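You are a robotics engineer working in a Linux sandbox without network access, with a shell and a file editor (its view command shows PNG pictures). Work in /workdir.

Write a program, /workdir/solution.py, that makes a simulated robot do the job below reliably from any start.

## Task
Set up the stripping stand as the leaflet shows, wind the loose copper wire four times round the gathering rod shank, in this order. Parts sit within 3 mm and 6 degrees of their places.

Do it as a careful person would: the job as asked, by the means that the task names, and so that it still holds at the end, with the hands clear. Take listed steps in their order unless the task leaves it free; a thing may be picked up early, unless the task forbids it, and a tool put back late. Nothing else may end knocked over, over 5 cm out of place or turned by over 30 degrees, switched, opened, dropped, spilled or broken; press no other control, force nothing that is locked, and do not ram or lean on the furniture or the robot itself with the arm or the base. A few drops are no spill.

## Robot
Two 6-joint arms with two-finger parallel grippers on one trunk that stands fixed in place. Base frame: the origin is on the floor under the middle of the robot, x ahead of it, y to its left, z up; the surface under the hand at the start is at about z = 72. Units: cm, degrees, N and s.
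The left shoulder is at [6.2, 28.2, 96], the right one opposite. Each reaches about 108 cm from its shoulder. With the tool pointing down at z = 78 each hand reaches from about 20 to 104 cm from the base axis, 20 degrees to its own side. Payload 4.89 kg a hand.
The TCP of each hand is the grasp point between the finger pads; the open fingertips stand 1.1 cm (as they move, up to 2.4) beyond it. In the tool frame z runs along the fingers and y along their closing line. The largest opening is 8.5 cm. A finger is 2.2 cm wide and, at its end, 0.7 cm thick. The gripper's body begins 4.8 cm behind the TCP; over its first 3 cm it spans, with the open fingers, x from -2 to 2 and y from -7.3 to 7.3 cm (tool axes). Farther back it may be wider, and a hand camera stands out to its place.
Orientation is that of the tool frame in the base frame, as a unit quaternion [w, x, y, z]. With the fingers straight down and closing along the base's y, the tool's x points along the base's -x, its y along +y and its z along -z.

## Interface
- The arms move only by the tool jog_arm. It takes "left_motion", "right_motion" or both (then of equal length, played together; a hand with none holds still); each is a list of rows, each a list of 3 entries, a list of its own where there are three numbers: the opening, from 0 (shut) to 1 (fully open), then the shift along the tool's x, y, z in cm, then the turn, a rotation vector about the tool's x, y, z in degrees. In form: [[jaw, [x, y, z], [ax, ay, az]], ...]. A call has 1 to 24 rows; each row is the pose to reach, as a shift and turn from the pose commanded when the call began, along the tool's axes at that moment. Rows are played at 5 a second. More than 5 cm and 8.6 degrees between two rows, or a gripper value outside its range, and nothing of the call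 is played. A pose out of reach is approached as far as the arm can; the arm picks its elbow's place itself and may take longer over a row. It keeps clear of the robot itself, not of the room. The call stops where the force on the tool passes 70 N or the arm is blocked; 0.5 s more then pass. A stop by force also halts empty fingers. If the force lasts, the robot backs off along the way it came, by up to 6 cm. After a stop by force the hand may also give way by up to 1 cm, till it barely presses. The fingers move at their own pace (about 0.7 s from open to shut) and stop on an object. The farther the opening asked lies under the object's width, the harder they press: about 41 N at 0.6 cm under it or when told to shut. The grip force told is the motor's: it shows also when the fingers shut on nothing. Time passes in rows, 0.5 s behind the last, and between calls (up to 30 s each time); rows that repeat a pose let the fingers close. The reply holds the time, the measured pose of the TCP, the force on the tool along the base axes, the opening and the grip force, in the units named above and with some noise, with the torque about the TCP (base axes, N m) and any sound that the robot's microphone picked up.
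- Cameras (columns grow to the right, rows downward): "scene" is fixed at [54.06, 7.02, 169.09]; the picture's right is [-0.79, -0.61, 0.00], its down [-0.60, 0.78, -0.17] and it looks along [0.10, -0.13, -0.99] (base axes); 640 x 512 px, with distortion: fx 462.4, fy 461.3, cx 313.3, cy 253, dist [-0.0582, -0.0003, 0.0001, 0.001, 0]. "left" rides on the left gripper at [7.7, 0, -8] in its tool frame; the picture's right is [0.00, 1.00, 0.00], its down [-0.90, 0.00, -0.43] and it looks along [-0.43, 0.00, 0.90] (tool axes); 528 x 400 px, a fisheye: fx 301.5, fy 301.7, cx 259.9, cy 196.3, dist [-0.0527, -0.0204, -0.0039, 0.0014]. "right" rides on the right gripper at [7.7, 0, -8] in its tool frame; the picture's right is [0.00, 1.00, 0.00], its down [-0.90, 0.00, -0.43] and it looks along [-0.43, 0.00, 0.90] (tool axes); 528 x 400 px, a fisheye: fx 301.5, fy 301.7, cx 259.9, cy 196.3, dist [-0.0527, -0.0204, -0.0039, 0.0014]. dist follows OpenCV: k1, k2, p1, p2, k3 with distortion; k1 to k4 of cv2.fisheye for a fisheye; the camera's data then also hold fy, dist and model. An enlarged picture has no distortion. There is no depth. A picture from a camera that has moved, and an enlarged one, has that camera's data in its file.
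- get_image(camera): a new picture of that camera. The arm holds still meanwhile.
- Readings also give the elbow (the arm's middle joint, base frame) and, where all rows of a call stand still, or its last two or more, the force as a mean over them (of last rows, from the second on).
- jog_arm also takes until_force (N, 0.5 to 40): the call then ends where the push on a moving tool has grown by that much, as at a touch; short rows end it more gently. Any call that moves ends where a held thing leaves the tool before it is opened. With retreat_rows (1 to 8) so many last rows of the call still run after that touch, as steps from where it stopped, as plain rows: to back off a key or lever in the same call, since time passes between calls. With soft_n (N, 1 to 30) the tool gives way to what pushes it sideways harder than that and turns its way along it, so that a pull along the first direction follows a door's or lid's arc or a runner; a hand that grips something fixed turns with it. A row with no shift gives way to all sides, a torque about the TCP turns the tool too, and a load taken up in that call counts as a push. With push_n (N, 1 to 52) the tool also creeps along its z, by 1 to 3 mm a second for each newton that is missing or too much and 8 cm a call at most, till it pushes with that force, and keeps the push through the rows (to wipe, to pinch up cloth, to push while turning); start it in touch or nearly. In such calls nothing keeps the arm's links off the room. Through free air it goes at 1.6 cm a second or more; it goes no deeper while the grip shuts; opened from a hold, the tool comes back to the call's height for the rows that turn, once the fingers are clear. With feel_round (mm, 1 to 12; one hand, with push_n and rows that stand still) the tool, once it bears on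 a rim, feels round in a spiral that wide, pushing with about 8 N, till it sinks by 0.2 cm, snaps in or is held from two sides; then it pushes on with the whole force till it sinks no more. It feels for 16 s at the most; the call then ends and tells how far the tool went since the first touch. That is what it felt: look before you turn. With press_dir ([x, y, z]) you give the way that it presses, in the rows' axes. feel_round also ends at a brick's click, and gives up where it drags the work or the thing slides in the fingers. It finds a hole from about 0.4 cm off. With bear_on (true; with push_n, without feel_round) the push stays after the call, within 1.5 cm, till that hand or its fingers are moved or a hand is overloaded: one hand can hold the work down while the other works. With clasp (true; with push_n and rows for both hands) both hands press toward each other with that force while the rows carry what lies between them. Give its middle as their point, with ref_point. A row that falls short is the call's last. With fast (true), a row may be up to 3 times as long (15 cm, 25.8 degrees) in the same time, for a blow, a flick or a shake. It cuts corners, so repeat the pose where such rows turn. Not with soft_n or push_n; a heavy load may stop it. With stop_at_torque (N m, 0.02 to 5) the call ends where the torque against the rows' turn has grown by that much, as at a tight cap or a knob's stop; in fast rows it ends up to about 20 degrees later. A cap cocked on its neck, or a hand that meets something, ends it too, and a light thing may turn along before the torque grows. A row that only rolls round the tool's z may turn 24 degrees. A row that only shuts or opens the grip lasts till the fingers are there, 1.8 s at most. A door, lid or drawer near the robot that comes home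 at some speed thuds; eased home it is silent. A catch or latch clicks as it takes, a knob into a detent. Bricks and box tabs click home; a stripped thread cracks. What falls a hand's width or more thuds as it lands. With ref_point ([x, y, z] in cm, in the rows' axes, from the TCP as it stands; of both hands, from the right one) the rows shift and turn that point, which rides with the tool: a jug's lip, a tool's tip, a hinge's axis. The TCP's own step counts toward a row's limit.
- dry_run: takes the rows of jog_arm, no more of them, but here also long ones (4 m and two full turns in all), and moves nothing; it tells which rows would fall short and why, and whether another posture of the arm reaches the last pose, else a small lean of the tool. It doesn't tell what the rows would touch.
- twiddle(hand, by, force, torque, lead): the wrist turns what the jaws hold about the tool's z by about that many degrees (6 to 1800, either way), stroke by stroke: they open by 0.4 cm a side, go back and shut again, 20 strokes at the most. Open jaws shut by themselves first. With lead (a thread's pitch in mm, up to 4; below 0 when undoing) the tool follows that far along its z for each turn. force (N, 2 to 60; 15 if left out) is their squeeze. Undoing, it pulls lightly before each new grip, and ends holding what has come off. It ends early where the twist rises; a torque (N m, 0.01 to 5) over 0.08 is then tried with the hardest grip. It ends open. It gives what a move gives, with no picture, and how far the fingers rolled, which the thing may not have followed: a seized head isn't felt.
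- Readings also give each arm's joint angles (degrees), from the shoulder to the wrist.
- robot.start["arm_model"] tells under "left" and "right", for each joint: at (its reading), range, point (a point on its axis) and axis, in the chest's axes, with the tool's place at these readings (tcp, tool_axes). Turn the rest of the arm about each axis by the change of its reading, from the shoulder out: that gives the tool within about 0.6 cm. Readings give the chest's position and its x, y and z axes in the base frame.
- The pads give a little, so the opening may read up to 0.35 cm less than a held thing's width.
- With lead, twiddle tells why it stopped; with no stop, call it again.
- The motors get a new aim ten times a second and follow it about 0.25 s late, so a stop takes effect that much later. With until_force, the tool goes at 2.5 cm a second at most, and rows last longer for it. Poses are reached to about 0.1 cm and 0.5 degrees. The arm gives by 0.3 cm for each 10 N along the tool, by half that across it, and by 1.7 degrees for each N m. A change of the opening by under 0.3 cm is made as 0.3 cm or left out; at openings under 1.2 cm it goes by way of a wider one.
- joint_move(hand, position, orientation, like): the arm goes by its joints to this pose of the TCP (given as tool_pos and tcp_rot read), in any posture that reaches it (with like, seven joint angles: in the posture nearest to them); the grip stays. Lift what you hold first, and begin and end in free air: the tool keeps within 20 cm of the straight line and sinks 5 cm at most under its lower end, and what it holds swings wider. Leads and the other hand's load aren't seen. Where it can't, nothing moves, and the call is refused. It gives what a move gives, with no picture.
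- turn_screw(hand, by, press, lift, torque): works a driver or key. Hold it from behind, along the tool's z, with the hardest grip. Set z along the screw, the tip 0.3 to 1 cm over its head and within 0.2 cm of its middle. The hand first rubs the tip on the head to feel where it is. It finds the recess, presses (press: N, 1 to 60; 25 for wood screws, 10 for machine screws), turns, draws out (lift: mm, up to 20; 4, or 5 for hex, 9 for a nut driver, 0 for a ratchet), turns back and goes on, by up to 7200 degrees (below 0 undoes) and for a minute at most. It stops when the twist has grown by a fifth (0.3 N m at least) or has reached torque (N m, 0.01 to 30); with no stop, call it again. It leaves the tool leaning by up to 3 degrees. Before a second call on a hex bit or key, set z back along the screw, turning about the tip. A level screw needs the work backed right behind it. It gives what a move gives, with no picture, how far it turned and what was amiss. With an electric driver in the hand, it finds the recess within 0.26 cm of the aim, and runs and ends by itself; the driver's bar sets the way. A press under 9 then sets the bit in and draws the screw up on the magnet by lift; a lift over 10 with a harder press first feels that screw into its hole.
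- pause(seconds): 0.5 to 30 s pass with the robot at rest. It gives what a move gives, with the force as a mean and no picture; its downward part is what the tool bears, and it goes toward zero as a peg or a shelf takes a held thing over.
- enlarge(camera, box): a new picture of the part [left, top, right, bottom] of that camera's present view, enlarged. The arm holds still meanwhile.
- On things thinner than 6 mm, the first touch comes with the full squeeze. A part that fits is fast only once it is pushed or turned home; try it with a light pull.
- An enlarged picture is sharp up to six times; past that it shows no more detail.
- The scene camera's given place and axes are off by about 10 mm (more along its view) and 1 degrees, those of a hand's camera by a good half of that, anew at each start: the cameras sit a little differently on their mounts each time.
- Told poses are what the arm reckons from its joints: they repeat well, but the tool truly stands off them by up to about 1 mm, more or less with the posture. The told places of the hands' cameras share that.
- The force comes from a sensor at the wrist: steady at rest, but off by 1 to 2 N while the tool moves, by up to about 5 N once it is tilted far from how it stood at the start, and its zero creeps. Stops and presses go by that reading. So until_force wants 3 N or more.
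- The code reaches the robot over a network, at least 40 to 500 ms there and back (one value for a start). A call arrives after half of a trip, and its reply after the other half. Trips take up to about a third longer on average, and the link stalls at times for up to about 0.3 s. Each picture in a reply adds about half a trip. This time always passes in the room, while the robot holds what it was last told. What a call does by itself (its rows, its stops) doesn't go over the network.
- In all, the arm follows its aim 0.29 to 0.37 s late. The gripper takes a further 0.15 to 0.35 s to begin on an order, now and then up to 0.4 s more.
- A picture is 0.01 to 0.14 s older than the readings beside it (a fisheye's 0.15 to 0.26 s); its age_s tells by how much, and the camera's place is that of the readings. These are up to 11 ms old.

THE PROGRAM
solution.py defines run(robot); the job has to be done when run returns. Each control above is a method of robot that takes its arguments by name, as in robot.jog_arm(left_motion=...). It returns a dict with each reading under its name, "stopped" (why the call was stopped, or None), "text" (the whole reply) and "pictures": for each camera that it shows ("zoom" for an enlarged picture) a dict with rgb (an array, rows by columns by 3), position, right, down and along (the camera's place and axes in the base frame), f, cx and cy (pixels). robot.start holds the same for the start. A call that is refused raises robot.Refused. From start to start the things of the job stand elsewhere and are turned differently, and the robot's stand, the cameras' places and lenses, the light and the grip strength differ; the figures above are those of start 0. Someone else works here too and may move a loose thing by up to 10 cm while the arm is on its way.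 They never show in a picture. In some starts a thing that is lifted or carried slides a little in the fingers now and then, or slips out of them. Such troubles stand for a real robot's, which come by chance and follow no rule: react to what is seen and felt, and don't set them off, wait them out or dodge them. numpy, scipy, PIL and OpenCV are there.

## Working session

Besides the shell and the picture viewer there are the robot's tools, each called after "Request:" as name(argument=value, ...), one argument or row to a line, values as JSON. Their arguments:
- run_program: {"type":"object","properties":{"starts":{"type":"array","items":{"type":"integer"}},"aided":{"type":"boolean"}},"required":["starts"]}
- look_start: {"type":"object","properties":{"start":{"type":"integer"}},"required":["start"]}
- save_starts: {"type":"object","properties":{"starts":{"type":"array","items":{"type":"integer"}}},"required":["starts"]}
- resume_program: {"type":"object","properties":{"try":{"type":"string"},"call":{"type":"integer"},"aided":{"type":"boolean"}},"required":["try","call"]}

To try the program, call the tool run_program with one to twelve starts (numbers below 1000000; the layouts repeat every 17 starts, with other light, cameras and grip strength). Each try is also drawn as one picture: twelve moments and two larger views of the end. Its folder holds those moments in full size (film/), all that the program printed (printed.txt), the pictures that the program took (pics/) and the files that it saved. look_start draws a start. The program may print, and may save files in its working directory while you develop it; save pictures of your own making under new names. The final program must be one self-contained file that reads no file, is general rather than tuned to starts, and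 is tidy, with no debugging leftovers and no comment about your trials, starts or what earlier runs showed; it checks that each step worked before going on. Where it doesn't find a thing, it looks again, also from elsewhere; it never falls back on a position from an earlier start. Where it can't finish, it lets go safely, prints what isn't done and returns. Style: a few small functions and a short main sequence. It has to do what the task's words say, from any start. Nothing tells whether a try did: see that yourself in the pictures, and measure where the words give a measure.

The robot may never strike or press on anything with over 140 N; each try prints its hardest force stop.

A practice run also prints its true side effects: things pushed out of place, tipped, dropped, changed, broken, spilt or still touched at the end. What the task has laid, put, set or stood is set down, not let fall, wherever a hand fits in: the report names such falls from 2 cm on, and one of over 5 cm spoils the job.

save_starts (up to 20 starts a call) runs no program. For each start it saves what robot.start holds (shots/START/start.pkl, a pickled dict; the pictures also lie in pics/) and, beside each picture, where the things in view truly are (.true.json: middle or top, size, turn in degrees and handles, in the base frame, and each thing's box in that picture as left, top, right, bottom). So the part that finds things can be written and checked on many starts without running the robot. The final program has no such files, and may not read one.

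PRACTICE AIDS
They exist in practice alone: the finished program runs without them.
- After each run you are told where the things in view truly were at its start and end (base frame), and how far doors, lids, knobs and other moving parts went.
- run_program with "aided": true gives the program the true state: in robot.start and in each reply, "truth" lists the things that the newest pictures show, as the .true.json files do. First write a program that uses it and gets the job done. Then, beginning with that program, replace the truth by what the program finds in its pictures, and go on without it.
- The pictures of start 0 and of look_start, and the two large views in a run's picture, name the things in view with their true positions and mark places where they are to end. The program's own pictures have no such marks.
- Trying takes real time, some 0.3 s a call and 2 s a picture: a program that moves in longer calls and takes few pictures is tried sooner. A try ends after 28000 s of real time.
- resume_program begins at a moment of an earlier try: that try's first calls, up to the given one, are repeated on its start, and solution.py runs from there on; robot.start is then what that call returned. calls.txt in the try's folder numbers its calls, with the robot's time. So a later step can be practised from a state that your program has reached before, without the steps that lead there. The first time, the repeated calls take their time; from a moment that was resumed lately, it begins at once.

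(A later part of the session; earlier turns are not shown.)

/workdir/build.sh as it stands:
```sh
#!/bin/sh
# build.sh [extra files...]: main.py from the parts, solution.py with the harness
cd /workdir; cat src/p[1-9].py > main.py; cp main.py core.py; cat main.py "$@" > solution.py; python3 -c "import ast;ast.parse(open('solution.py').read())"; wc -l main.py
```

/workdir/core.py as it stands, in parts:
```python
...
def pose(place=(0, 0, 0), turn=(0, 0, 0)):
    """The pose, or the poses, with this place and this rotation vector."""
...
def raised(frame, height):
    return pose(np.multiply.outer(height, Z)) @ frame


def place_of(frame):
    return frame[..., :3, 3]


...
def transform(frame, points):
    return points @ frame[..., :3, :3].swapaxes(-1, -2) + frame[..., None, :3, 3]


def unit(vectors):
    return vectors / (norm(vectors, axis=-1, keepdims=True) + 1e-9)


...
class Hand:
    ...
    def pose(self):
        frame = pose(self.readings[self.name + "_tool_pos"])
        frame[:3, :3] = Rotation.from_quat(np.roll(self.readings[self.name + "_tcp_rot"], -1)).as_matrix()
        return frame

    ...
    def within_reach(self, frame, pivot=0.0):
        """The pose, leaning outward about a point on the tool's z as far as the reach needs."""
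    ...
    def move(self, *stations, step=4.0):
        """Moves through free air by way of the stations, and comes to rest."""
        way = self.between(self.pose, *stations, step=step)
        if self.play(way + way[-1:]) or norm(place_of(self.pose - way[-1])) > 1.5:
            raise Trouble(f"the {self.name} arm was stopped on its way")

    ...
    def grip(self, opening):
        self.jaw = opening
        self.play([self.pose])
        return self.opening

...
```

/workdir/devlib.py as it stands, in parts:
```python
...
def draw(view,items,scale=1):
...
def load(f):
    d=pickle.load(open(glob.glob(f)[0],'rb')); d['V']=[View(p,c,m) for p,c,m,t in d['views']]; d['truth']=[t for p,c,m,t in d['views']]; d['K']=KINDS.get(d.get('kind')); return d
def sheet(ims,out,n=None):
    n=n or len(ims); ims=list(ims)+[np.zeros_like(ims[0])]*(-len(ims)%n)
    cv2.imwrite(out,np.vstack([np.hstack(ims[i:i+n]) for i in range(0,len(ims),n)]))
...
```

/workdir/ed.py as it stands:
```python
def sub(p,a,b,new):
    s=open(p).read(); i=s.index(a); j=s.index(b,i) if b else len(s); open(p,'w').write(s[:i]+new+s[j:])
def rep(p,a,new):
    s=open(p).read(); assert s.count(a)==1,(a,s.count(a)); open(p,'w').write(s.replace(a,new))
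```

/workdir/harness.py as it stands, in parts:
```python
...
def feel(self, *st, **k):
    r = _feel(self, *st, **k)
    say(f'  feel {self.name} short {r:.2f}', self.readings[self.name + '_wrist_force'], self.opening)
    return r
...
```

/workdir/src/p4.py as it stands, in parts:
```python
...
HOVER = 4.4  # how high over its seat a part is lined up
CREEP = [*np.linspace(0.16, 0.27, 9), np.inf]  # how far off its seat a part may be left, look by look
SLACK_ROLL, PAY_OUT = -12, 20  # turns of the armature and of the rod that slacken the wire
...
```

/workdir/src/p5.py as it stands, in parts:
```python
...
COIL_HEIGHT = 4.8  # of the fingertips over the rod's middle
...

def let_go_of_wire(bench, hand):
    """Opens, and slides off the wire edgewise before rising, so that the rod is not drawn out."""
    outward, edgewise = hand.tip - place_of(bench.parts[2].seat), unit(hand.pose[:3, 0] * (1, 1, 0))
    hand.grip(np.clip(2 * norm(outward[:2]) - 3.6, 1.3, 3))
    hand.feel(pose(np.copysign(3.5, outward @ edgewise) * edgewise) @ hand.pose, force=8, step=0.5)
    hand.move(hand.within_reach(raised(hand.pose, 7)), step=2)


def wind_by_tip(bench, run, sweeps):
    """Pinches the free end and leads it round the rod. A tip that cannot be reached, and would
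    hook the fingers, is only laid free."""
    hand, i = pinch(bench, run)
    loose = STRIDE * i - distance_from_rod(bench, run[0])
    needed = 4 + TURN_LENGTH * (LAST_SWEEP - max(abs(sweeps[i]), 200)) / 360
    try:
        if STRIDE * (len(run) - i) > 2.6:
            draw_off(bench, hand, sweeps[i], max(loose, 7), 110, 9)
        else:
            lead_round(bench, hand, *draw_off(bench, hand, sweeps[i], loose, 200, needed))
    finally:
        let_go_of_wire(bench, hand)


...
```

```bash
cd /workdir && grep feel runs/050_start62/log.txt; python3 - <<'E'
from devlib import *
ims=[]
for g in ('runs/050_start62/*side.pkl','runs/050_start62/*coil.pkl'):
    for f in sorted(glob.glob(g)):
        d=load(f)
        for v in d['V']:
            im=draw(v,[]); h=im.shape[0]
            if 'side' in g: im=im[h//5:-h//5,h//5:-h//5]
            ims.append(cv2.resize(im,(450,450),interpolation=cv2.INTER_AREA))
sheet(ims,'tmp/a.png',4)
E
```

```text
[7|1335]   feel right short 1.54 [1.4, 0.3, -0.6] 1.27
```

View /workdir/tmp/a.png

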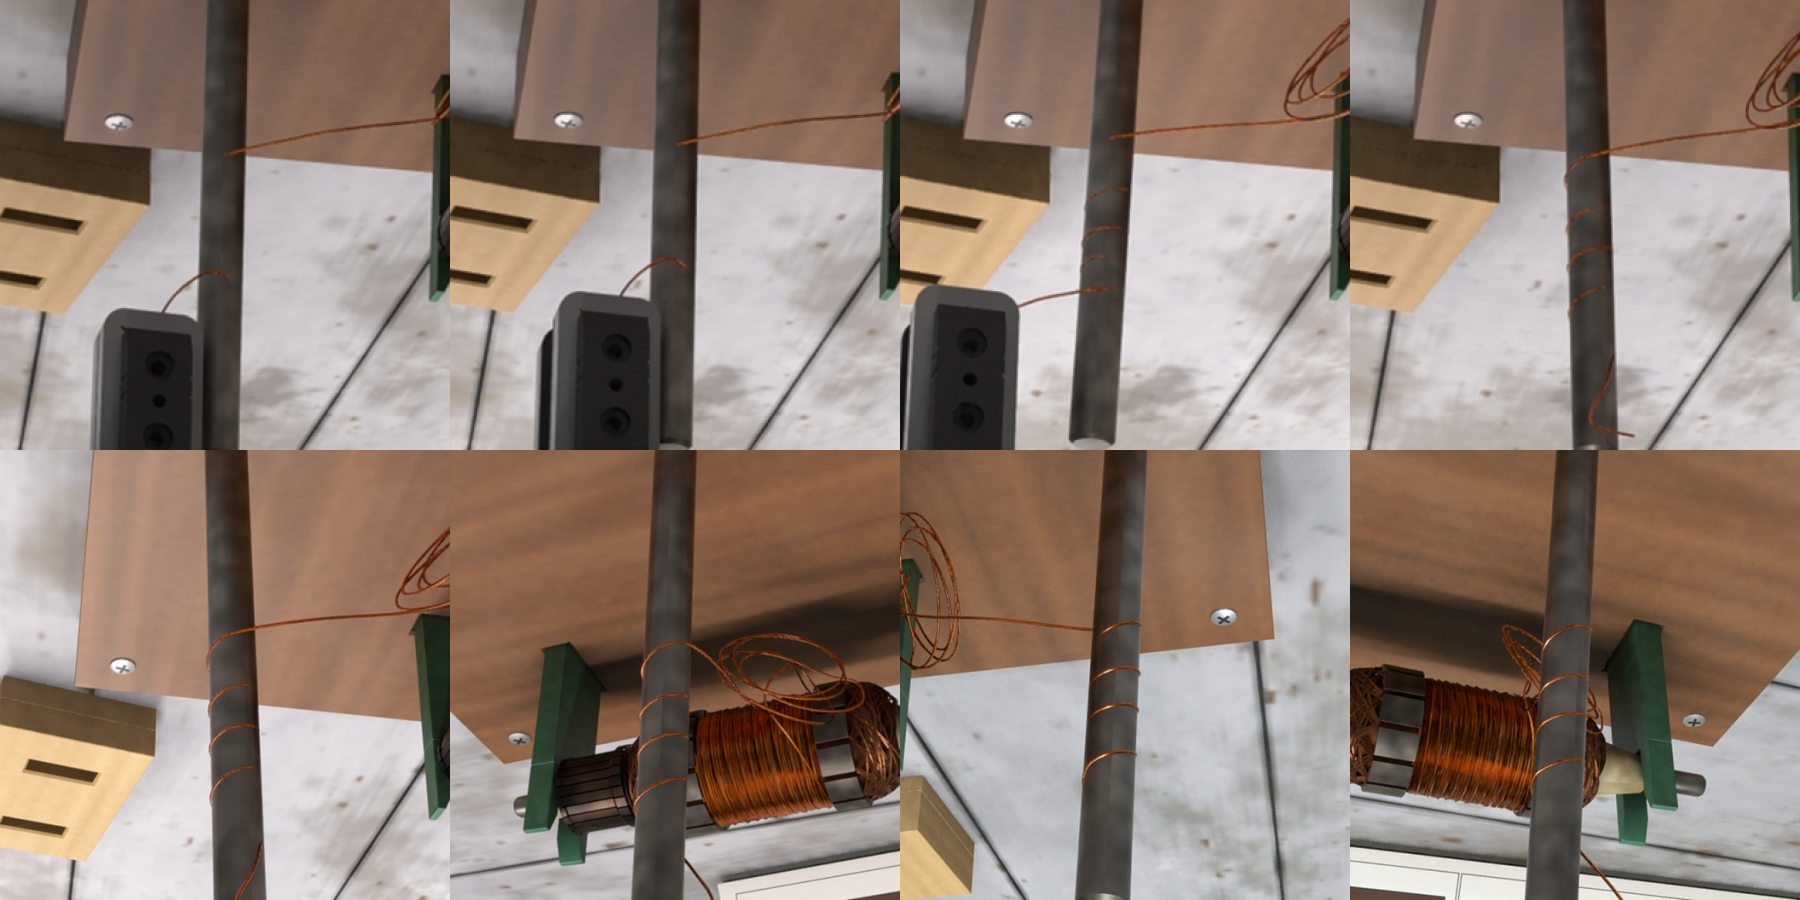

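```bash
cd /workdir && python3 - <<'E'
from ed import *
p='src/p5.py'
sub(p,"def let_go_of_wire(","def wind_by_tip(",'''def let_go_of_wire(bench, hand):
    """Opens as far as the rod allows, and slides off edgewise so as not to draw the rod out."""
    ahead, beside, _ = transform(inv(hand.pose), place_of(raised(bench.parts[2].seat, [COIL_HEIGHT])))[0]
    hand.grip(3.5 if abs(ahead) > 1.5 else np.clip(2 * abs(beside) - 3.4, 1.3, 3.5))
    away = -np.copysign(3.5, ahead) * unit(hand.pose[:3, 0] * (1, 1, 0))
    hand.feel(pose(away) @ hand.pose, force=8, step=0.5)
    hand.move(hand.within_reach(raised(hand.pose, 7)), step=2)


''')
rep('src/p4.py',"CREEP = [*np.linspace(0.16, 0.27, 9), np.inf]  # how far off its seat a part may be left, look by look","CREEP = (0.17, 0.19, 0.21, 0.23, 0.24, 0.25, 0.26, 0.27, np.inf)  # how far off a part may be left, look by look")
E
./build.sh harness.py tmp/snip.py
```

```text
1181 main.py
```

Request:
run_program(
  starts=[79,96,74,91,68,69,72,76,80,81],
  aided=true,
)

```text
start 79: the program ran to its end; ended at 1272 s after 477 calls; force stops 0; side effects: none; picture: runs/051_start79/film.png
truly, at the start (base frame, cm): stand fork middle [75.4, -22.7, 77.2], turned -101.0 degrees; stand fork middle [74.5, -27.6, 77.2], turned -101.0 degrees; gathering rod middle [95.1, 20.4, 80.5], turned -88.0 degrees; scorched armature middle [74.5, 11.9, 73.8], turned 48.0 degrees; loose copper wire middle [72.4, 10.3, 73.6]; gathering rod shank top [95.1, 20.4, 80.5], turned -88.0 degrees; slotted block middle [75.0, -25.2, 73.1], turned -101.0 degrees; rod block middle [95.1, 20.4, 73.4], turned -88.0 degrees
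truly, at the end (base frame, cm): stand fork middle [87.3, 0.8, 77.0], turned -90.0 degrees; stand fork middle [87.3, -10.9, 77.0], turned -90.0 degrees; gathering rod middle [79.0, -4.1, 80.6], turned -154.0 degrees; scorched armature middle [87.2, -4.5, 79.6], turned -90.0 degrees; loose copper wire middle [84.1, -3.6, 79.8]; gathering rod shank top [79.0, -4.1, 80.6], turned -30.0 degrees; slotted block middle [75.3, -25.4, 73.1], turned -107.0 degrees
[146|375] * seen 0.10,-0.05 0.03,-0.03 -0.01,0.01 -0.09,-0.00 true -0.01,-0.05 -0.10,-0.05
[171|445] * trace25 len 18.0 sweep 22..52 tip [ 8.8 11.4 -1.3]
[179|474] * drawn start 54 loose 11.2 -> [200.   13.9] [2.1, 0.3, -0.3]
[222|628] * seen 0.10,0.12 0.11,-0.05 0.31,-0.17 -0.16,-0.22 true 0.29,-0.25 -0.10,-0.25
[253|705] * seen 0.08,-0.00 0.11,-0.02 0.29,-0.10 -0.09,-0.03 true 0.29,-0.15 -0.10,-0.15
[283|777] * seen 0.02,-0.03 0.13,-0.02 0.09,-0.19 -0.26,-0.07 true 0.09,-0.25 -0.20,-0.15
[314|855] * seen 0.09,-0.03 0.09,-0.02 0.30,-0.05 -0.03,-0.10 true 0.29,-0.15 -0.00,-0.15
[344|928] * seen 0.11,-0.02 0.13,-0.04 0.24,-0.16 -0.09,-0.14 true 0.19,-0.25 -0.00,-0.25
[374|1000] * seen 0.09,-0.02 0.11,0.00 0.18,-0.17 -0.11,-0.15 true 0.09,-0.25 -0.10,-0.25
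Trouble: the wire's free end was not found.
[405|1085] * seen 0.08,-0.04 0.10,-0.01 0.17,-0.20 -0.12,-0.15 true 0.09,-0.25 -0.10,-0.25
[436|1161] * seen 0.11,-0.02 0.10,-0.01 0.23,-0.01 -0.04,0.02 true 0.19,-0.05 -0.00,-0.05
[466|1234] * seen 0.11,-0.02 0.10,0.02 0.18,-0.08 -0.09,-0.03 true 0.19,-0.15 -0.10,-0.05
[466|1234] * trace40 len 1.5 sweep 1514..1531 tip [-0.   1.8  5.4]
The stand is set up and the wire is wound.
[477|1272] end real 1499s pictures 147

start 96: the program ran to its end; ended at 1192 s after 445 calls; force stops 0; side effects: none; picture: runs/051_start96/film.png
truly, at the start (base frame, cm): stand fork middle [75.4, -22.7, 77.2], turned -101.0 degrees; stand fork middle [74.5, -27.6, 77.2], turned -101.0 degrees; gathering rod middle [95.1, 20.4, 80.5], turned -88.0 degrees; scorched armature middle [74.5, 11.9, 73.8], turned 48.0 degrees; loose copper wire middle [72.4, 10.3, 73.6]; gathering rod shank top [95.1, 20.4, 80.5], turned -88.0 degrees; slotted block middle [75.0, -25.2, 73.1], turned -101.0 degrees; rod block middle [95.1, 20.4, 73.4], turned -88.0 degrees
truly, at the end (base frame, cm): stand fork middle [87.3, 0.8, 77.0], turned -90.0 degrees; stand fork middle [87.3, -10.9, 77.0], turned -90.0 degrees; gathering rod middle [79.0, -4.1, 80.6], turned -153.0 degrees; scorched armature middle [87.2, -4.6, 79.6], turned -90.0 degrees; loose copper wire middle [84.2, -3.7, 79.9]; gathering rod shank top [79.0, -4.1, 80.6], turned -28.0 degrees; slotted block middle [75.0, -25.2, 73.1], turned -101.0 degrees
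[146|374] * seen 0.05,-0.05 0.01,0.01 0.03,-0.02 -0.09,0.07 true 0.05,-0.04 -0.05,-0.10
[171|444] * trace25 len 18.0 sweep 23..52 tip [ 9.  11.5 -1.4]
[180|479] * drawn start 54 loose 11.2 -> [200.   14.3] [2.0, 1.3, -0.5]
[221|625] * seen 0.11,0.13 0.16,-0.18 0.30,-0.27 -0.08,-0.28 true 0.35,-0.34 -0.05,-0.40
[252|702] * seen 0.03,0.02 0.13,0.04 0.30,-0.26 -0.02,-0.01 true 0.35,-0.34 0.05,-0.10
[282|774] * seen 0.11,-0.03 0.07,-0.02 0.30,-0.15 -0.06,-0.12 true 0.35,-0.24 0.05,-0.20
[312|847] * seen 0.09,-0.03 0.06,-0.00 0.20,-0.09 -0.10,-0.14 true 0.25,-0.14 -0.05,-0.30
Trouble: the wire's free end was not found.
[343|932] * seen 0.11,-0.02 0.08,-0.02 0.20,-0.09 -0.09,-0.12 true 0.25,-0.14 -0.05,-0.30
[373|1004] * seen 0.08,-0.04 0.09,-0.03 0.15,-0.06 -0.14,-0.14 true 0.15,-0.14 -0.05,-0.30
[404|1081] * seen 0.12,-0.06 0.13,0.02 0.24,-0.18 -0.07,-0.01 true 0.25,-0.24 0.05,-0.10
[434|1154] * seen 0.07,-0.03 0.12,-0.02 0.18,-0.08 -0.07,-0.04 true 0.25,-0.14 -0.05,-0.20
[434|1154] * trace39 len 1.75 sweep 1522..1518 tip [0.4 2.1 5.2]
The stand is set up and the wire is wound.
[445|1192] end real 1450s pictures 138

start 74: the program ran to its end; ended at 585 s after 227 calls; force stops 0; side effects: none; picture: runs/051_start74/film.png
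truly, at the start (base frame, cm): stand fork middle [59.1, -19.2, 77.2], turned -58.0 degrees; stand fork middle [61.7, -23.4, 77.2], turned -58.0 degrees; gathering rod middle [83.2, 17.9, 80.5], turned -80.0 degrees; scorched armature middle [67.5, 17.2, 73.8], turned 21.0 degrees; loose copper wire middle [67.5, 17.5, 73.9]; gathering rod shank top [83.2, 17.9, 80.5], turned -76.0 degrees; slotted block middle [60.4, -21.3, 73.1], turned -58.0 degrees; rod block middle [83.2, 17.9, 73.4], turned -80.0 degrees
truly, at the end (base frame, cm): stand fork middle [77.3, 5.8, 77.0], turned -90.0 degrees; stand fork middle [77.3, -5.9, 77.0], turned -90.0 degrees; gathering rod middle [68.8, 1.0, 80.5], turned -91.0 degrees; scorched armature middle [77.4, 0.5, 79.6], turned -89.0 degrees; loose copper wire middle [77.5, 0.6, 79.0]; gathering rod shank top [68.8, 1.0, 80.5], turned 83.0 degrees; slotted block middle [60.4, -21.3, 73.1], turned -58.0 degrees
[146|366] * seen 0.08,-0.03 0.11,-0.02 -0.00,0.03 0.01,0.04 true 0.03,0.03 0.13,0.02
[146|366] * trace27 len 17.25 sweep -21..35 tip [8.5 5.9 0.8]
Trouble: there is no room to pinch the wire.
[176|443] * seen 0.09,-0.05 0.10,-0.01 -0.03,0.03 -0.00,0.05 true 0.03,0.03 0.13,0.02
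[176|443] * trace28 len 17.0 sweep -21..35 tip [8.5 5.9 0.6]
Trouble: there is no room to pinch the wire.
[206|522] * seen 0.08,-0.03 0.13,-0.00 0.00,0.04 0.02,0.05 true 0.03,0.03 0.13,0.02
[206|522] * trace29 len 17.0 sweep -21..35 tip [8.5 6.  0.5]
Trouble: there is no room to pinch the wire.
t
    step(bench)
    ~~~~^^^^^^^
  File "solution.py", line 1147, in set_up_and_wind
    wind(bench)
    ~~~~^^^^^^^
  File "solution.py", line 1255, in wind
    if LOG['winds'] > 3: raise SystemError('dev: enough')
                         ^^^^^^^^^^^^^^^^^^^^^^^^^^^^^^^^
SystemError: dev: enough

[227|585] end real 671s pictures 80

start 91: the program ran to its end; ended at 973 s after 375 calls; force stops 0; side effects: none; picture: runs/051_start91/film.png
truly, at the start (base frame, cm): stand fork middle [59.1, -19.2, 77.2], turned -58.0 degrees; stand fork middle [61.7, -23.4, 77.2], turned -58.0 degrees; gathering rod middle [83.2, 17.9, 80.5], turned -80.0 degrees; scorched armature middle [67.5, 17.2, 73.8], turned 21.0 degrees; loose copper wire middle [67.5, 17.5, 73.9]; gathering rod shank top [83.2, 17.9, 80.5], turned -76.0 degrees; slotted block middle [60.4, -21.3, 73.1], turned -58.0 degrees; rod block middle [83.2, 17.9, 73.4], turned -80.0 degrees
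truly, at the end (base frame, cm): stand fork middle [77.3, 5.9, 77.0], turned -90.0 degrees; stand fork middle [77.3, -5.9, 77.0], turned -90.0 degrees; gathering rod middle [68.7, 1.0, 80.6], turned -122.0 degrees; scorched armature middle [77.2, 0.5, 79.6], turned -91.0 degrees; loose copper wire middle [74.5, 0.7, 81.9]; gathering rod shank top [68.7, 1.0, 80.6], turned 125.0 degrees; slotted block middle [63.2, -13.3, 73.1], turned -76.0 degrees
Trouble: the fork has been moved.
[196|463] * seen 0.09,-0.07 0.03,0.00 0.03,0.03 -0.06,-0.04 true 0.10,0.06 -0.00,-0.03
[196|463] * trace44 len 16.75 sweep -32..35 tip [ 8.7  6.  -0.3]
[203|491] * drawn start 51 loose 7.0 -> [110.   9.] [0.7, -0.8, -0.2]
[226|543] * seen 0.05,-0.04 0.01,-0.09 0.02,-0.01 -0.06,0.10 true 0.10,0.06 -0.00,0.07
[226|543] * trace45 len 20.0 sweep -25..48 tip [4.7 5.2 5.1]
[234|576] * drawn start 54 loose 13.0 -> [200.   17.1] [1.3, 0.2, -1.0]
[277|745] * seen -0.03,0.10 0.03,-0.06 0.13,-0.33 -0.06,-0.01 true 0.20,-0.34 -0.00,-0.03
[306|808] * seen -0.03,0.10 0.02,-0.04 0.17,-0.13 -0.06,-0.00 true 0.10,0.06 -0.00,-0.03
[335|872] * seen -0.01,0.11 0.05,-0.06 0.03,0.21 -0.05,-0.01 true 0.10,0.26 -0.00,-0.03
[364|936] * seen -0.04,0.06 0.02,-0.07 0.03,-0.01 -0.07,-0.03 true -0.00,0.06 -0.00,-0.03
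[364|936] * trace56 len 5.0 sweep 1565..1567 tip [-2.7  3.6  5.1]
The stand is set up and the wire is wound.
[375|973] end real 1311s pictures 121

start 68: the program ran to its end; ended at 870 s after 344 calls; force stops 0; side effects: none; picture: runs/051_start68/film.png
truly, at the start (base frame, cm): stand fork middle [70.8, -25.5, 77.2], turned -56.0 degrees; stand fork middle [73.6, -29.6, 77.2], turned -56.0 degrees; gathering rod middle [86.5, 11.1, 80.5], turned -105.0 degrees; scorched armature middle [70.3, 22.6, 73.8], turned -63.0 degrees; loose copper wire middle [68.3, 22.3, 73.4]; gathering rod shank top [86.5, 11.1, 80.5], turned 180.0 degrees
truly, at the end (base frame, cm): stand fork middle [77.3, 0.8, 77.0], turned 90.0 degrees; stand fork middle [77.3, -10.9, 77.0], turned -90.0 degrees; gathering rod middle [68.8, -4.1, 80.6], turned -119.0 degrees; scorched armature middle [77.4, -4.5, 79.6], turned -90.0 degrees; loose copper wire middle [74.4, -4.3, 80.7]; gathering rod shank top [68.8, -4.1, 80.6], turned -2.0 degrees; slotted block middle [72.2, -27.1, 73.1], turned -57.0 degrees
[39|106]    ! stopped in row 5 (right hand): the held thing left the tool; the commanded pose is now the measured one []
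Trouble: the right arm was stopped on its way.
[206|465] * seen 0.09,-0.10 0.10,-0.01 -0.01,0.01 -0.03,-0.06 true 0.05,0.06 0.05,-0.04
[206|465] * trace47 len 17.75 sweep -22..-276 tip [ 0.7  6.5 -3.2]
[212|493] * drawn start -267 loose 9.4 -> [-266.8   16.5] [-0.1, -2.2, -0.3]
[254|656] * seen 0.03,0.14 0.10,-0.15 0.38,0.08 0.08,-0.29 true 0.35,0.16 0.15,-0.34
[284|724] * seen 0.02,-0.11 0.03,0.00 0.34,0.09 0.08,-0.03 true 0.35,0.16 0.15,-0.04
[313|786] * seen 0.06,-0.14 0.05,0.01 0.07,-0.04 0.08,-0.04 true 0.05,-0.04 0.15,-0.04
[333|836] * trace56 len 7.0 sweep -1546..-1566 tip [-4.1 -5.5  5.2]
The stand is set up and the wire is wound.
[344|870] end real 1158s pictures 113

start 69: the program ran to its end; ended at 1664 s after 709 calls; force stops 1, the hardest at 70 N; side effects: strip wire is still touched; picture: runs/051_start69/film.png
truly, at the start (base frame, cm): stand fork middle [68.5, -27.3, 77.2], turned -68.0 degrees; stand fork middle [70.4, -31.9, 77.2], turned -68.0 degrees; gathering rod middle [80.2, 9.3, 80.5], turned -95.0 degrees; scorched armature middle [62.6, 14.3, 73.8], turned -107.0 degrees; loose copper wire middle [61.0, 15.5, 73.4]; gathering rod shank top [80.2, 9.3, 80.5], turned -95.0 degrees; slotted block middle [69.4, -29.6, 73.1], turned -68.0 degrees; rod block middle [80.2, 9.3, 73.4], turned -95.0 degrees; leaflet middle [97.7, -19.7, 85.3], turned -90.0 degrees
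truly, at the end (base frame, cm): stand fork middle [72.3, -4.2, 77.0], turned -90.0 degrees; stand fork middle [72.3, -15.9, 77.0], turned -90.0 degrees; gathering rod middle [63.9, -9.3, 80.6], turned 167.0 degrees; scorched armature middle [72.2, -9.6, 79.6], turned -90.0 degrees; loose copper wire middle [56.5, -26.2, 95.8]; gathering rod shank top [63.9, -9.3, 80.6], turned -69.0 degrees; slotted block middle [69.4, -29.6, 73.1], turned -68.0 degrees
Trouble: the armature has swung too far in the grip.
[201|447] * seen 0.08,-0.03 0.11,-0.07 -0.03,0.02 0.00,-0.01 true 0.02,0.03 0.02,-0.00
[221|502] * trace44 len 18.5 sweep -10..25 tip [15.3  7.  -4.6]
[231|542] * drawn start 23 loose 5.7 -> [200.  17.] [0.8, 0.1, -0.7]
[249|639]    ! stopped in row 1 (right hand): the force on the tool passed its limit at 70 N (the readings are from after the []
Trouble: the wire has run short.
[281|709] * seen 0.09,0.13 0.09,-0.17 0.17,-0.30 -0.13,-0.31 true 0.22,-0.27 -0.08,-0.30
[311|776] * seen 0.14,-0.00 0.09,-0.11 0.17,-0.31 -0.04,-0.22 true 0.22,-0.27 -0.08,-0.20
[341|842] * seen 0.08,-0.03 0.12,-0.05 0.17,-0.32 -0.15,-0.19 true 0.22,-0.27 -0.08,-0.20
[371|909] * seen 0.07,-0.02 0.14,-0.04 0.17,-0.31 -0.13,-0.10 true 0.22,-0.27 -0.08,-0.10
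Trouble: something is in the way of the rod.
[407|987] * seen 0.05,0.03 0.08,-0.04 -0.01,0.35 -0.09,-0.21 true 0.02,0.43 0.02,-0.20
[437|1054] * seen 0.06,0.03 0.12,-0.15 -0.09,0.28 -0.07,-0.30 true 0.02,-0.37 0.02,-0.30
[467|1120] * seen 0.03,0.02 0.11,-0.16 0.04,-0.36 -0.04,-0.21 true 0.02,-0.37 0.02,-0.20
[497|1187] * seen 0.01,0.06 0.13,-0.09 0.03,-0.37 -0.05,-0.27 true 0.02,-0.37 -0.08,-0.10
[527|1253] * seen 0.05,0.14 0.11,-0.14 0.03,-0.36 -0.06,-0.33 true 0.02,-0.37 0.02,-0.30
[557|1320] * seen 0.05,0.15 0.11,-0.14 0.04,-0.35 -0.04,-0.30 true 0.02,-0.37 0.02,-0.20
[587|1386] * seen 0.04,0.15 0.08,-0.15 0.04,-0.37 -0.09,-0.32 true 0.02,-0.37 0.02,-0.20
[617|1452] * seen -0.01,-0.05 0.15,-0.05 0.04,-0.36 -0.12,-0.05 true 0.02,-0.37 -0.08,-0.00
[646|1513] * seen 0.08,-0.02 0.12,-0.06 0.04,-0.36! -0.14,-0.06 true -2.08,-8.57 -0.08,-0.10
Trouble: a part has left its seat.
Trouble: the rod is not where it was seen.
t
    step(bench)
    ~~~~^^^^^^^
  File "solution.py", line 1147, in set_up_and_wind
    wind(bench)
    ~~~~^^^^^^^
  File "solution.py", line 1255, in wind
    if LOG['winds'] > 3: raise SystemError('dev: enough')
                         ^^^^^^^^^^^^^^^^^^^^^^^^^^^^^^^^
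SystemError: dev: enough

[709|1664] end real 4331s pictures 230

start 72: the program ran to its end; ended at 951 s after 351 calls; force stops 0; side effects: none; picture: runs/051_start72/film.png
truly, at the start (base frame, cm): stand fork middle [88.3, -21.6, 77.2], turned -121.0 degrees; stand fork middle [85.7, -25.9, 77.2], turned -121.0 degrees; gathering rod middle [93.2, 23.4, 80.5], turned -78.0 degrees; scorched armature middle [74.2, 19.4, 73.8], turned -141.0 degrees; loose copper wire middle [73.5, 21.3, 73.4]; gathering rod shank top [93.2, 23.4, 80.5], turned -69.0 degrees
truly, at the end (base frame, cm): stand fork middle [87.3, -5.9, 77.0], turned -90.0 degrees; stand fork middle [87.3, 5.8, 77.0], turned -90.0 degrees; gathering rod middle [78.8, 1.0, 80.6], turned -59.0 degrees; scorched armature middle [87.3, 0.5, 79.6], turned -90.0 degrees; loose copper wire middle [84.6, 1.0, 80.7]; gathering rod shank top [78.8, 1.0, 80.6], turned -34.0 degrees
[145|365] * seen 0.06,0.05 0.07,-0.02 0.02,0.02 0.02,-0.14 true -0.05,0.12 -0.05,-0.15
[145|365] * trace25 len 18.0 sweep -22..-280 tip [ 1.1  6.8 -3. ]
[151|395] * drawn start -269 loose 9.6 -> [-269.2   16.4] [-0.2, -2.2, 0.1]
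[194|565] * seen 0.07,0.11 0.05,-0.13 0.29,0.27 -0.06,-0.26 true 0.25,0.42 -0.05,-0.25
[226|642] * seen 0.04,0.02 0.05,0.02 0.30,0.28 -0.02,-0.04 true 0.25,0.32 -0.05,0.05
[257|714] * seen 0.09,-0.05 0.06,0.02 0.36,0.08 -0.03,-0.04 true 0.25,0.22 -0.05,0.05
[288|787] * seen 0.04,-0.04 0.03,0.01 0.43,0.02 0.00,-0.03 true 0.35,0.12 -0.05,0.05
[319|859] * seen 0.03,0.01 0.05,0.03 0.03,-0.00 -0.00,-0.04 true -0.05,0.12 -0.05,0.05
[340|915] * trace36 len 6.0 sweep -1534..-1553 tip [-2.2 -5.1  6.4]
The stand is set up and the wire is wound.
[351|951] end real 1167s pictures 108

start 76: the program ran to its end; ended at 769 s after 288 calls; force stops 0; side effects: none; picture: runs/051_start76/film.png
truly, at the start (base frame, cm): stand fork middle [75.3, -26.9, 77.2], turned -65.0 degrees; stand fork middle [77.4, -31.4, 77.2], turned -65.0 degrees; gathering rod middle [82.4, 14.1, 80.5], turned -86.0 degrees; scorched armature middle [70.7, 11.6, 73.8], turned -75.0 degrees; loose copper wire middle [68.6, 11.7, 73.4]; gathering rod shank top [82.4, 14.1, 80.5], turned -88.0 degrees; slotted block middle [76.3, -29.1, 73.1], turned -65.0 degrees; rod block middle [82.4, 14.1, 73.4], turned -86.0 degrees
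truly, at the end (base frame, cm): stand fork middle [77.3, -4.2, 77.0], turned -90.0 degrees; stand fork middle [77.3, -15.9, 77.0], turned -90.0 degrees; gathering rod middle [68.8, -9.0, 80.6], turned -70.0 degrees; scorched armature middle [77.3, -9.6, 79.6], turned -90.0 degrees; loose copper wire middle [74.7, -9.0, 80.6]; gathering rod shank top [68.8, -9.0, 80.6], turned 19.0 degrees; slotted block middle [76.3, -29.1, 73.1], turned -65.0 degrees
[142|346] * seen 0.09,0.03 0.13,0.02 0.00,-0.00 -0.05,0.07 true -0.00,0.02 -0.00,0.02
[142|346] * trace25 len 18.25 sweep -21..-278 tip [ 1.   7.  -2.9]
[147|371] * drawn start -274 loose 11.0 -> [-273.6   16.4] [-0.1, -1.7, 0.1]
[189|535] * seen 0.13,0.12 0.06,-0.14 0.34,0.01 -0.06,-0.29 true 0.30,0.02 -0.10,-0.28
[219|604] * seen 0.07,-0.07 0.03,-0.02 0.29,0.02 -0.03,-0.05 true 0.30,0.02 -0.00,0.02
[248|668] * seen 0.07,-0.05 0.06,-0.03 0.33,0.04 -0.03,-0.05 true 0.30,0.02 -0.00,-0.08
[277|733] * seen 0.07,-0.00 0.10,-0.03 0.05,0.05 -0.03,-0.06 true -0.00,0.02 -0.00,-0.08
[277|733] * trace35 len 4.5 sweep -1534..-1550 tip [-1.5 -4.2  5.7]
The stand is set up and the wire is wound.
[288|769] end real 1031s pictures 91

start 80: the program ran to its end; ended at 717 s after 232 calls; force stops 0; side effects: none; picture: runs/051_start80/film.png
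truly, at the start (base frame, cm): stand fork middle [62.1, -16.3, 77.2], turned -83.0 degrees; stand fork middle [62.7, -21.3, 77.2], turned -83.0 degrees; gathering rod middle [83.0, 23.7, 80.5], turned -79.0 degrees; scorched armature middle [72.3, 26.0, 73.8], turned -88.0 degrees; loose copper wire middle [70.3, 26.6, 73.4]; gathering rod shank top [83.0, 23.7, 80.5], turned -86.0 degrees; slotted block middle [62.4, -18.8, 73.1], turned -83.0 degrees; rod block middle [83.0, 23.7, 73.4], turned -79.0 degrees
truly, at the end (base frame, cm): stand fork middle [77.3, 5.8, 77.0], turned -90.0 degrees; stand fork middle [77.3, -5.8, 77.0], turned -90.0 degrees; gathering rod middle [68.9, 1.0, 80.6], turned -96.0 degrees; scorched armature middle [77.4, 0.5, 79.6], turned -90.0 degrees; loose copper wire middle [74.6, 0.9, 80.7]; gathering rod shank top [68.9, 1.0, 80.6], turned 5.0 degrees; slotted block middle [62.4, -18.8, 73.1], turned -83.0 degrees
[144|394] * seen 0.13,-0.03 0.14,0.03 -0.01,-0.00 0.02,0.08 true 0.00,0.01 0.10,0.07
[144|394] * trace25 len 18.0 sweep -21..-280 tip [ 1.2  7.  -3. ]
[149|421] * drawn start -276 loose 11.2 -> [-276.4   16.4] [-0.1, -1.7, -1.6]
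[191|597] * seen 0.13,0.04 0.12,-0.16 0.29,0.16 0.01,-0.30 true 0.30,0.11 0.10,-0.33
[221|675] * seen 0.10,-0.05 0.10,0.03 0.07,0.05 -0.02,0.07 true 0.10,0.01 0.10,-0.03
[221|675] * trace33 len 4.25 sweep -1567..-1564 tip [-2.3 -3.4  5.5]
The stand is set up and the wire is wound.
[232|717] end real 986s pictures 73

start 81: the program ran to its end; ended at 1721 s after 602 calls; force stops 0; side effects: none; picture: runs/051_start81/film.png
truly, at the start (base frame, cm): stand fork middle [61.7, -25.0, 77.2], turned -104.0 degrees; stand fork middle [60.5, -29.9, 77.2], turned -104.0 degrees; gathering rod middle [85.3, 9.8, 80.5], turned -81.0 degrees; scorched armature middle [67.7, 21.2, 73.8], turned -77.0 degrees; loose copper wire middle [65.7, 21.4, 73.4]; gathering rod shank top [85.3, 9.8, 80.5], turned -86.0 degrees; slotted block middle [61.1, -27.5, 73.1], turned -104.0 degrees; rod block middle [85.3, 9.8, 73.4], turned -81.0 degrees
truly, at the end (base frame, cm): stand fork middle [72.3, 0.8, 77.0], turned -90.0 degrees; stand fork middle [72.3, -10.9, 77.0], turned -90.0 degrees; gathering rod middle [63.9, -4.1, 80.6], turned 34.0 degrees; scorched armature middle [72.3, -4.5, 79.6], turned -90.0 degrees; loose copper wire middle [69.9, -3.9, 80.4]; gathering rod shank top [63.9, -4.1, 80.6], turned -44.0 degrees; slotted block middle [61.1, -27.4, 73.1], turned -107.0 degrees
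Trouble: the right arm was stopped on its way.
[159|456] * seen 0.05,-0.04 0.15,0.01 0.06,0.04 -0.02,0.02 true 0.07,0.03 0.07,0.01
[159|456] * trace30 len 18.25 sweep -21..-279 tip [ 1.1  6.9 -2.8]
[164|484] * drawn start -277 loose 11.4 -> [-277.2   16.4] [-0.9, -2.4, -0.7]
Trouble: the wire is not in the fingers.
[206|626] * seen 0.05,0.03 0.12,-0.14 0.35,-0.03 -0.02,-0.26 true 0.37,-0.07 0.07,-0.29
[236|705] * seen 0.06,0.01 0.05,0.00 0.35,-0.04 -0.02,-0.11 true 0.37,-0.07 0.07,-0.09
[265|779] * seen 0.03,0.01 0.06,-0.04 0.39,0.03 -0.05,-0.19 true 0.47,0.03 0.07,-0.19
[294|853] * seen 0.08,-0.00 0.08,-0.03 0.37,0.02 -0.03,-0.18 true 0.37,0.03 0.07,-0.19
[323|927] * seen 0.05,0.01 0.07,-0.06 0.42,-0.00 -0.06,-0.20 true 0.47,0.03 0.07,-0.19
[352|1000] * seen 0.09,0.02 0.07,-0.05 0.41,0.00 -0.03,-0.19 true 0.47,0.03 0.07,-0.19
[381|1076] * seen 0.07,0.03 0.06,-0.05 0.38,0.01 -0.02,-0.18 true 0.37,0.03 0.07,-0.19
[410|1149] * seen 0.05,0.04 0.04,-0.05 0.37,0.01 -0.03,-0.18 true 0.37,0.03 0.07,-0.19
[439|1223] * seen 0.07,0.00 0.07,-0.09 0.36,0.03 -0.03,-0.24 true 0.37,0.03 0.07,-0.29
[459|1280] * trace42 len 13.75 sweep -451..-518 tip [-11.4  -4.5   6.2]
[465|1310] * drawn start -516 loose 11.7 -> [-516.2   13. ] [1.5, 0.7, 0.8]
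[503|1450] * seen 0.07,0.09 0.12,-0.13 0.36,0.05 -0.05,-0.29 true 0.37,0.03 0.07,-0.29
[533|1530] * seen 0.07,-0.04 0.06,0.02 0.30,0.04 0.01,-0.02 true 0.37,0.03 0.07,0.01
[562|1604] * seen 0.06,-0.04 0.08,0.03 0.29,-0.01 -0.02,-0.01 true 0.37,-0.07 0.07,0.01
[591|1679] * seen 0.04,-0.07 0.10,0.01 0.14,-0.08 -0.01,-0.02 true 0.17,-0.07 0.07,0.01
[591|1679] * trace51 len 3.5 sweep -1530..-1541 tip [-0.6 -3.   5.5]
The stand is set up and the wire is wound.
[602|1721] end real 1880s pictures 191
```

```bash
cd /workdir; grep -v "fit" runs/051_start69/log.txt | sed -n '/seat armature/,/\[281/p' | cut -c1-190; sed -n '244,254p' runs/051_start69/calls.txt; python3 - <<'E'
from devlib import *
ims=[]
d=load(glob.glob('runs/051_start69/f044_wire.pkl')[0]); ims+=[cv2.resize(draw(v,[]),(450,450),interpolation=cv2.INTER_AREA) for v in d['V'][:3]+d['V'][4:6]]
for f in sorted(glob.glob('runs/051_start69/*held.pkl')):
    d=load(f); ims+=[cv2.resize(draw(v,[]),(450,450),interpolation=cv2.INTER_AREA) for v in d['V']]
sheet(ims,'tmp/a.png',4)
E
```

```text
[100|237] ===== seat armature
[105|249] search22 armature 0.77 [62.59 14.25 73.85] z [-0.3  -0.95  0.02] err [-0.01 -0.05  0.05] true yaw -107.0 tilt 0
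[105|249] plan right w 3.6 pick yaw 72 lean [ 1.  7. -0.] place yaw 90 lean [-0. 11.  0.] 0.0s
[110|266]   feel right short 0.05 [-0.3, -0.2, 0.3] 5.6
[125|287]   feel right short 4.60 [-0.7, -0.6, -2.9] 3.32
[130|291]   feel right short 4.49 [-0.8, 0.0, -3.5] 3.32
[154|334] search38 armature 0.77 [63.89 18.21 74.03] z [-0.03 -1.   -0.03] err [-0.01  0.01  0.23] true yaw -92.0 tilt 51
[154|334] ===== seat armature
[159|354] search39 armature 0.78 [63.91 18.17 73.96] z [-0.05 -1.    0.02] err [ 0.01 -0.03  0.16] true yaw -92.0 tilt 51
[159|354] plan left w 3.6 pick yaw -93 lean [-1. -6.  0.] place yaw -90 lean [-0.  0.  0.] 0.0s
[164|368]   feel left short 0.03 [0.0, 0.0, 0.8] 5.64
[173|386]   feel left short 1.20 [-0.4, 0.0, -1.6] 3.28
[181|404] ===== wind
[201|447] * seen 0.08,-0.03 0.11,-0.07 -0.03,0.02 0.00,-0.01 true 0.02,0.03 0.02,-0.00
[221|502] * trace44 len 18.5 sweep -10..25 tip [15.3  7.  -4.6]
[224|521]   feel right short 0.07 [0.1, -0.1, -0.2] 1.96
[225|522]   pinch right 1.0 from tip, yaw 153 lean [-4. -8.  0.]
[231|542]   feel right short 0.10 [0.8, 0.1, -0.7] 0.0
[231|542] * drawn start 23 loose 5.7 -> [200.  17.] [0.8, 0.1, -0.7]
[232|551]   feel right short 0.14 [-1.1, 1.2, -0.9] 0.0
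[233|551]   held False 120 [ -0.  -16.3   4.7] [ 0. -0.  0.] [-1.1, 1.2, -0.9]
[235|572]   feel right short 0.05 [0.6, -2.5, -0.9] 0.0
[236|572]   held True 300 [ 0.1 14.7  4.8] [ 0. -0.  0.] [0.6, -2.5, -0.9]
[238|592]   feel right short 0.04 [-1.0, 2.3, -0.2] 0.0
[239|592]   held True 480 [ -0.  -13.1   4.8] [-0.  0.  0.] [-1.0, 2.3, -0.2]
[241|609]   feel right short 0.13 [0.9, -3.0, -0.5] 0.0
[242|609]   held True 660 [ 0.  11.5  4.9] [ 0.  0. -0.] [0.9, -3.0, -0.5]
[244|624]   feel right short 0.09 [-0.9, 2.0, -0.5] 0.0
[245|624]   held True 840 [-0.1 -9.8  4.8] [ 0.  0. -0.] [-0.9, 2.0, -0.5]
[246|637]   feel right short 0.25 [1.0, -2.7, -0.6] 0.0
[247|637]   held True 1020 [0.2 8.  4.8] [-0. -0.  0.] [1.0, -2.7, -0.6]
[248|639]   feel right short 14.12 [-0.2, -0.2, -0.5] 0.0
[249|639]    ! stopped in row 1 (right hand): the force on the tool passed its limit at 70 N (the readings are from after the []
[250|643]   feel right short 0.14 [2.8, -2.5, 0.1] 3.36
[261|665] ===== wind
[281|709] * seen 0.09,0.13 0.09,-0.17 0.17,-0.30 -0.13,-0.31 true 0.22,-0.27 -0.08,-0.30
244 624.5 s jog_arm
245 624.5 s enlarge
246 636.9 s jog_arm
247 637.0 s enlarge
248 639.4 s jog_arm
249 640.8 s jog_arm
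250 642.9 s jog_arm
251 645.3 s jog_arm
252 648.8 s jog_arm
253 651.9 s jog_arm
254 652.0 s enlarge
```

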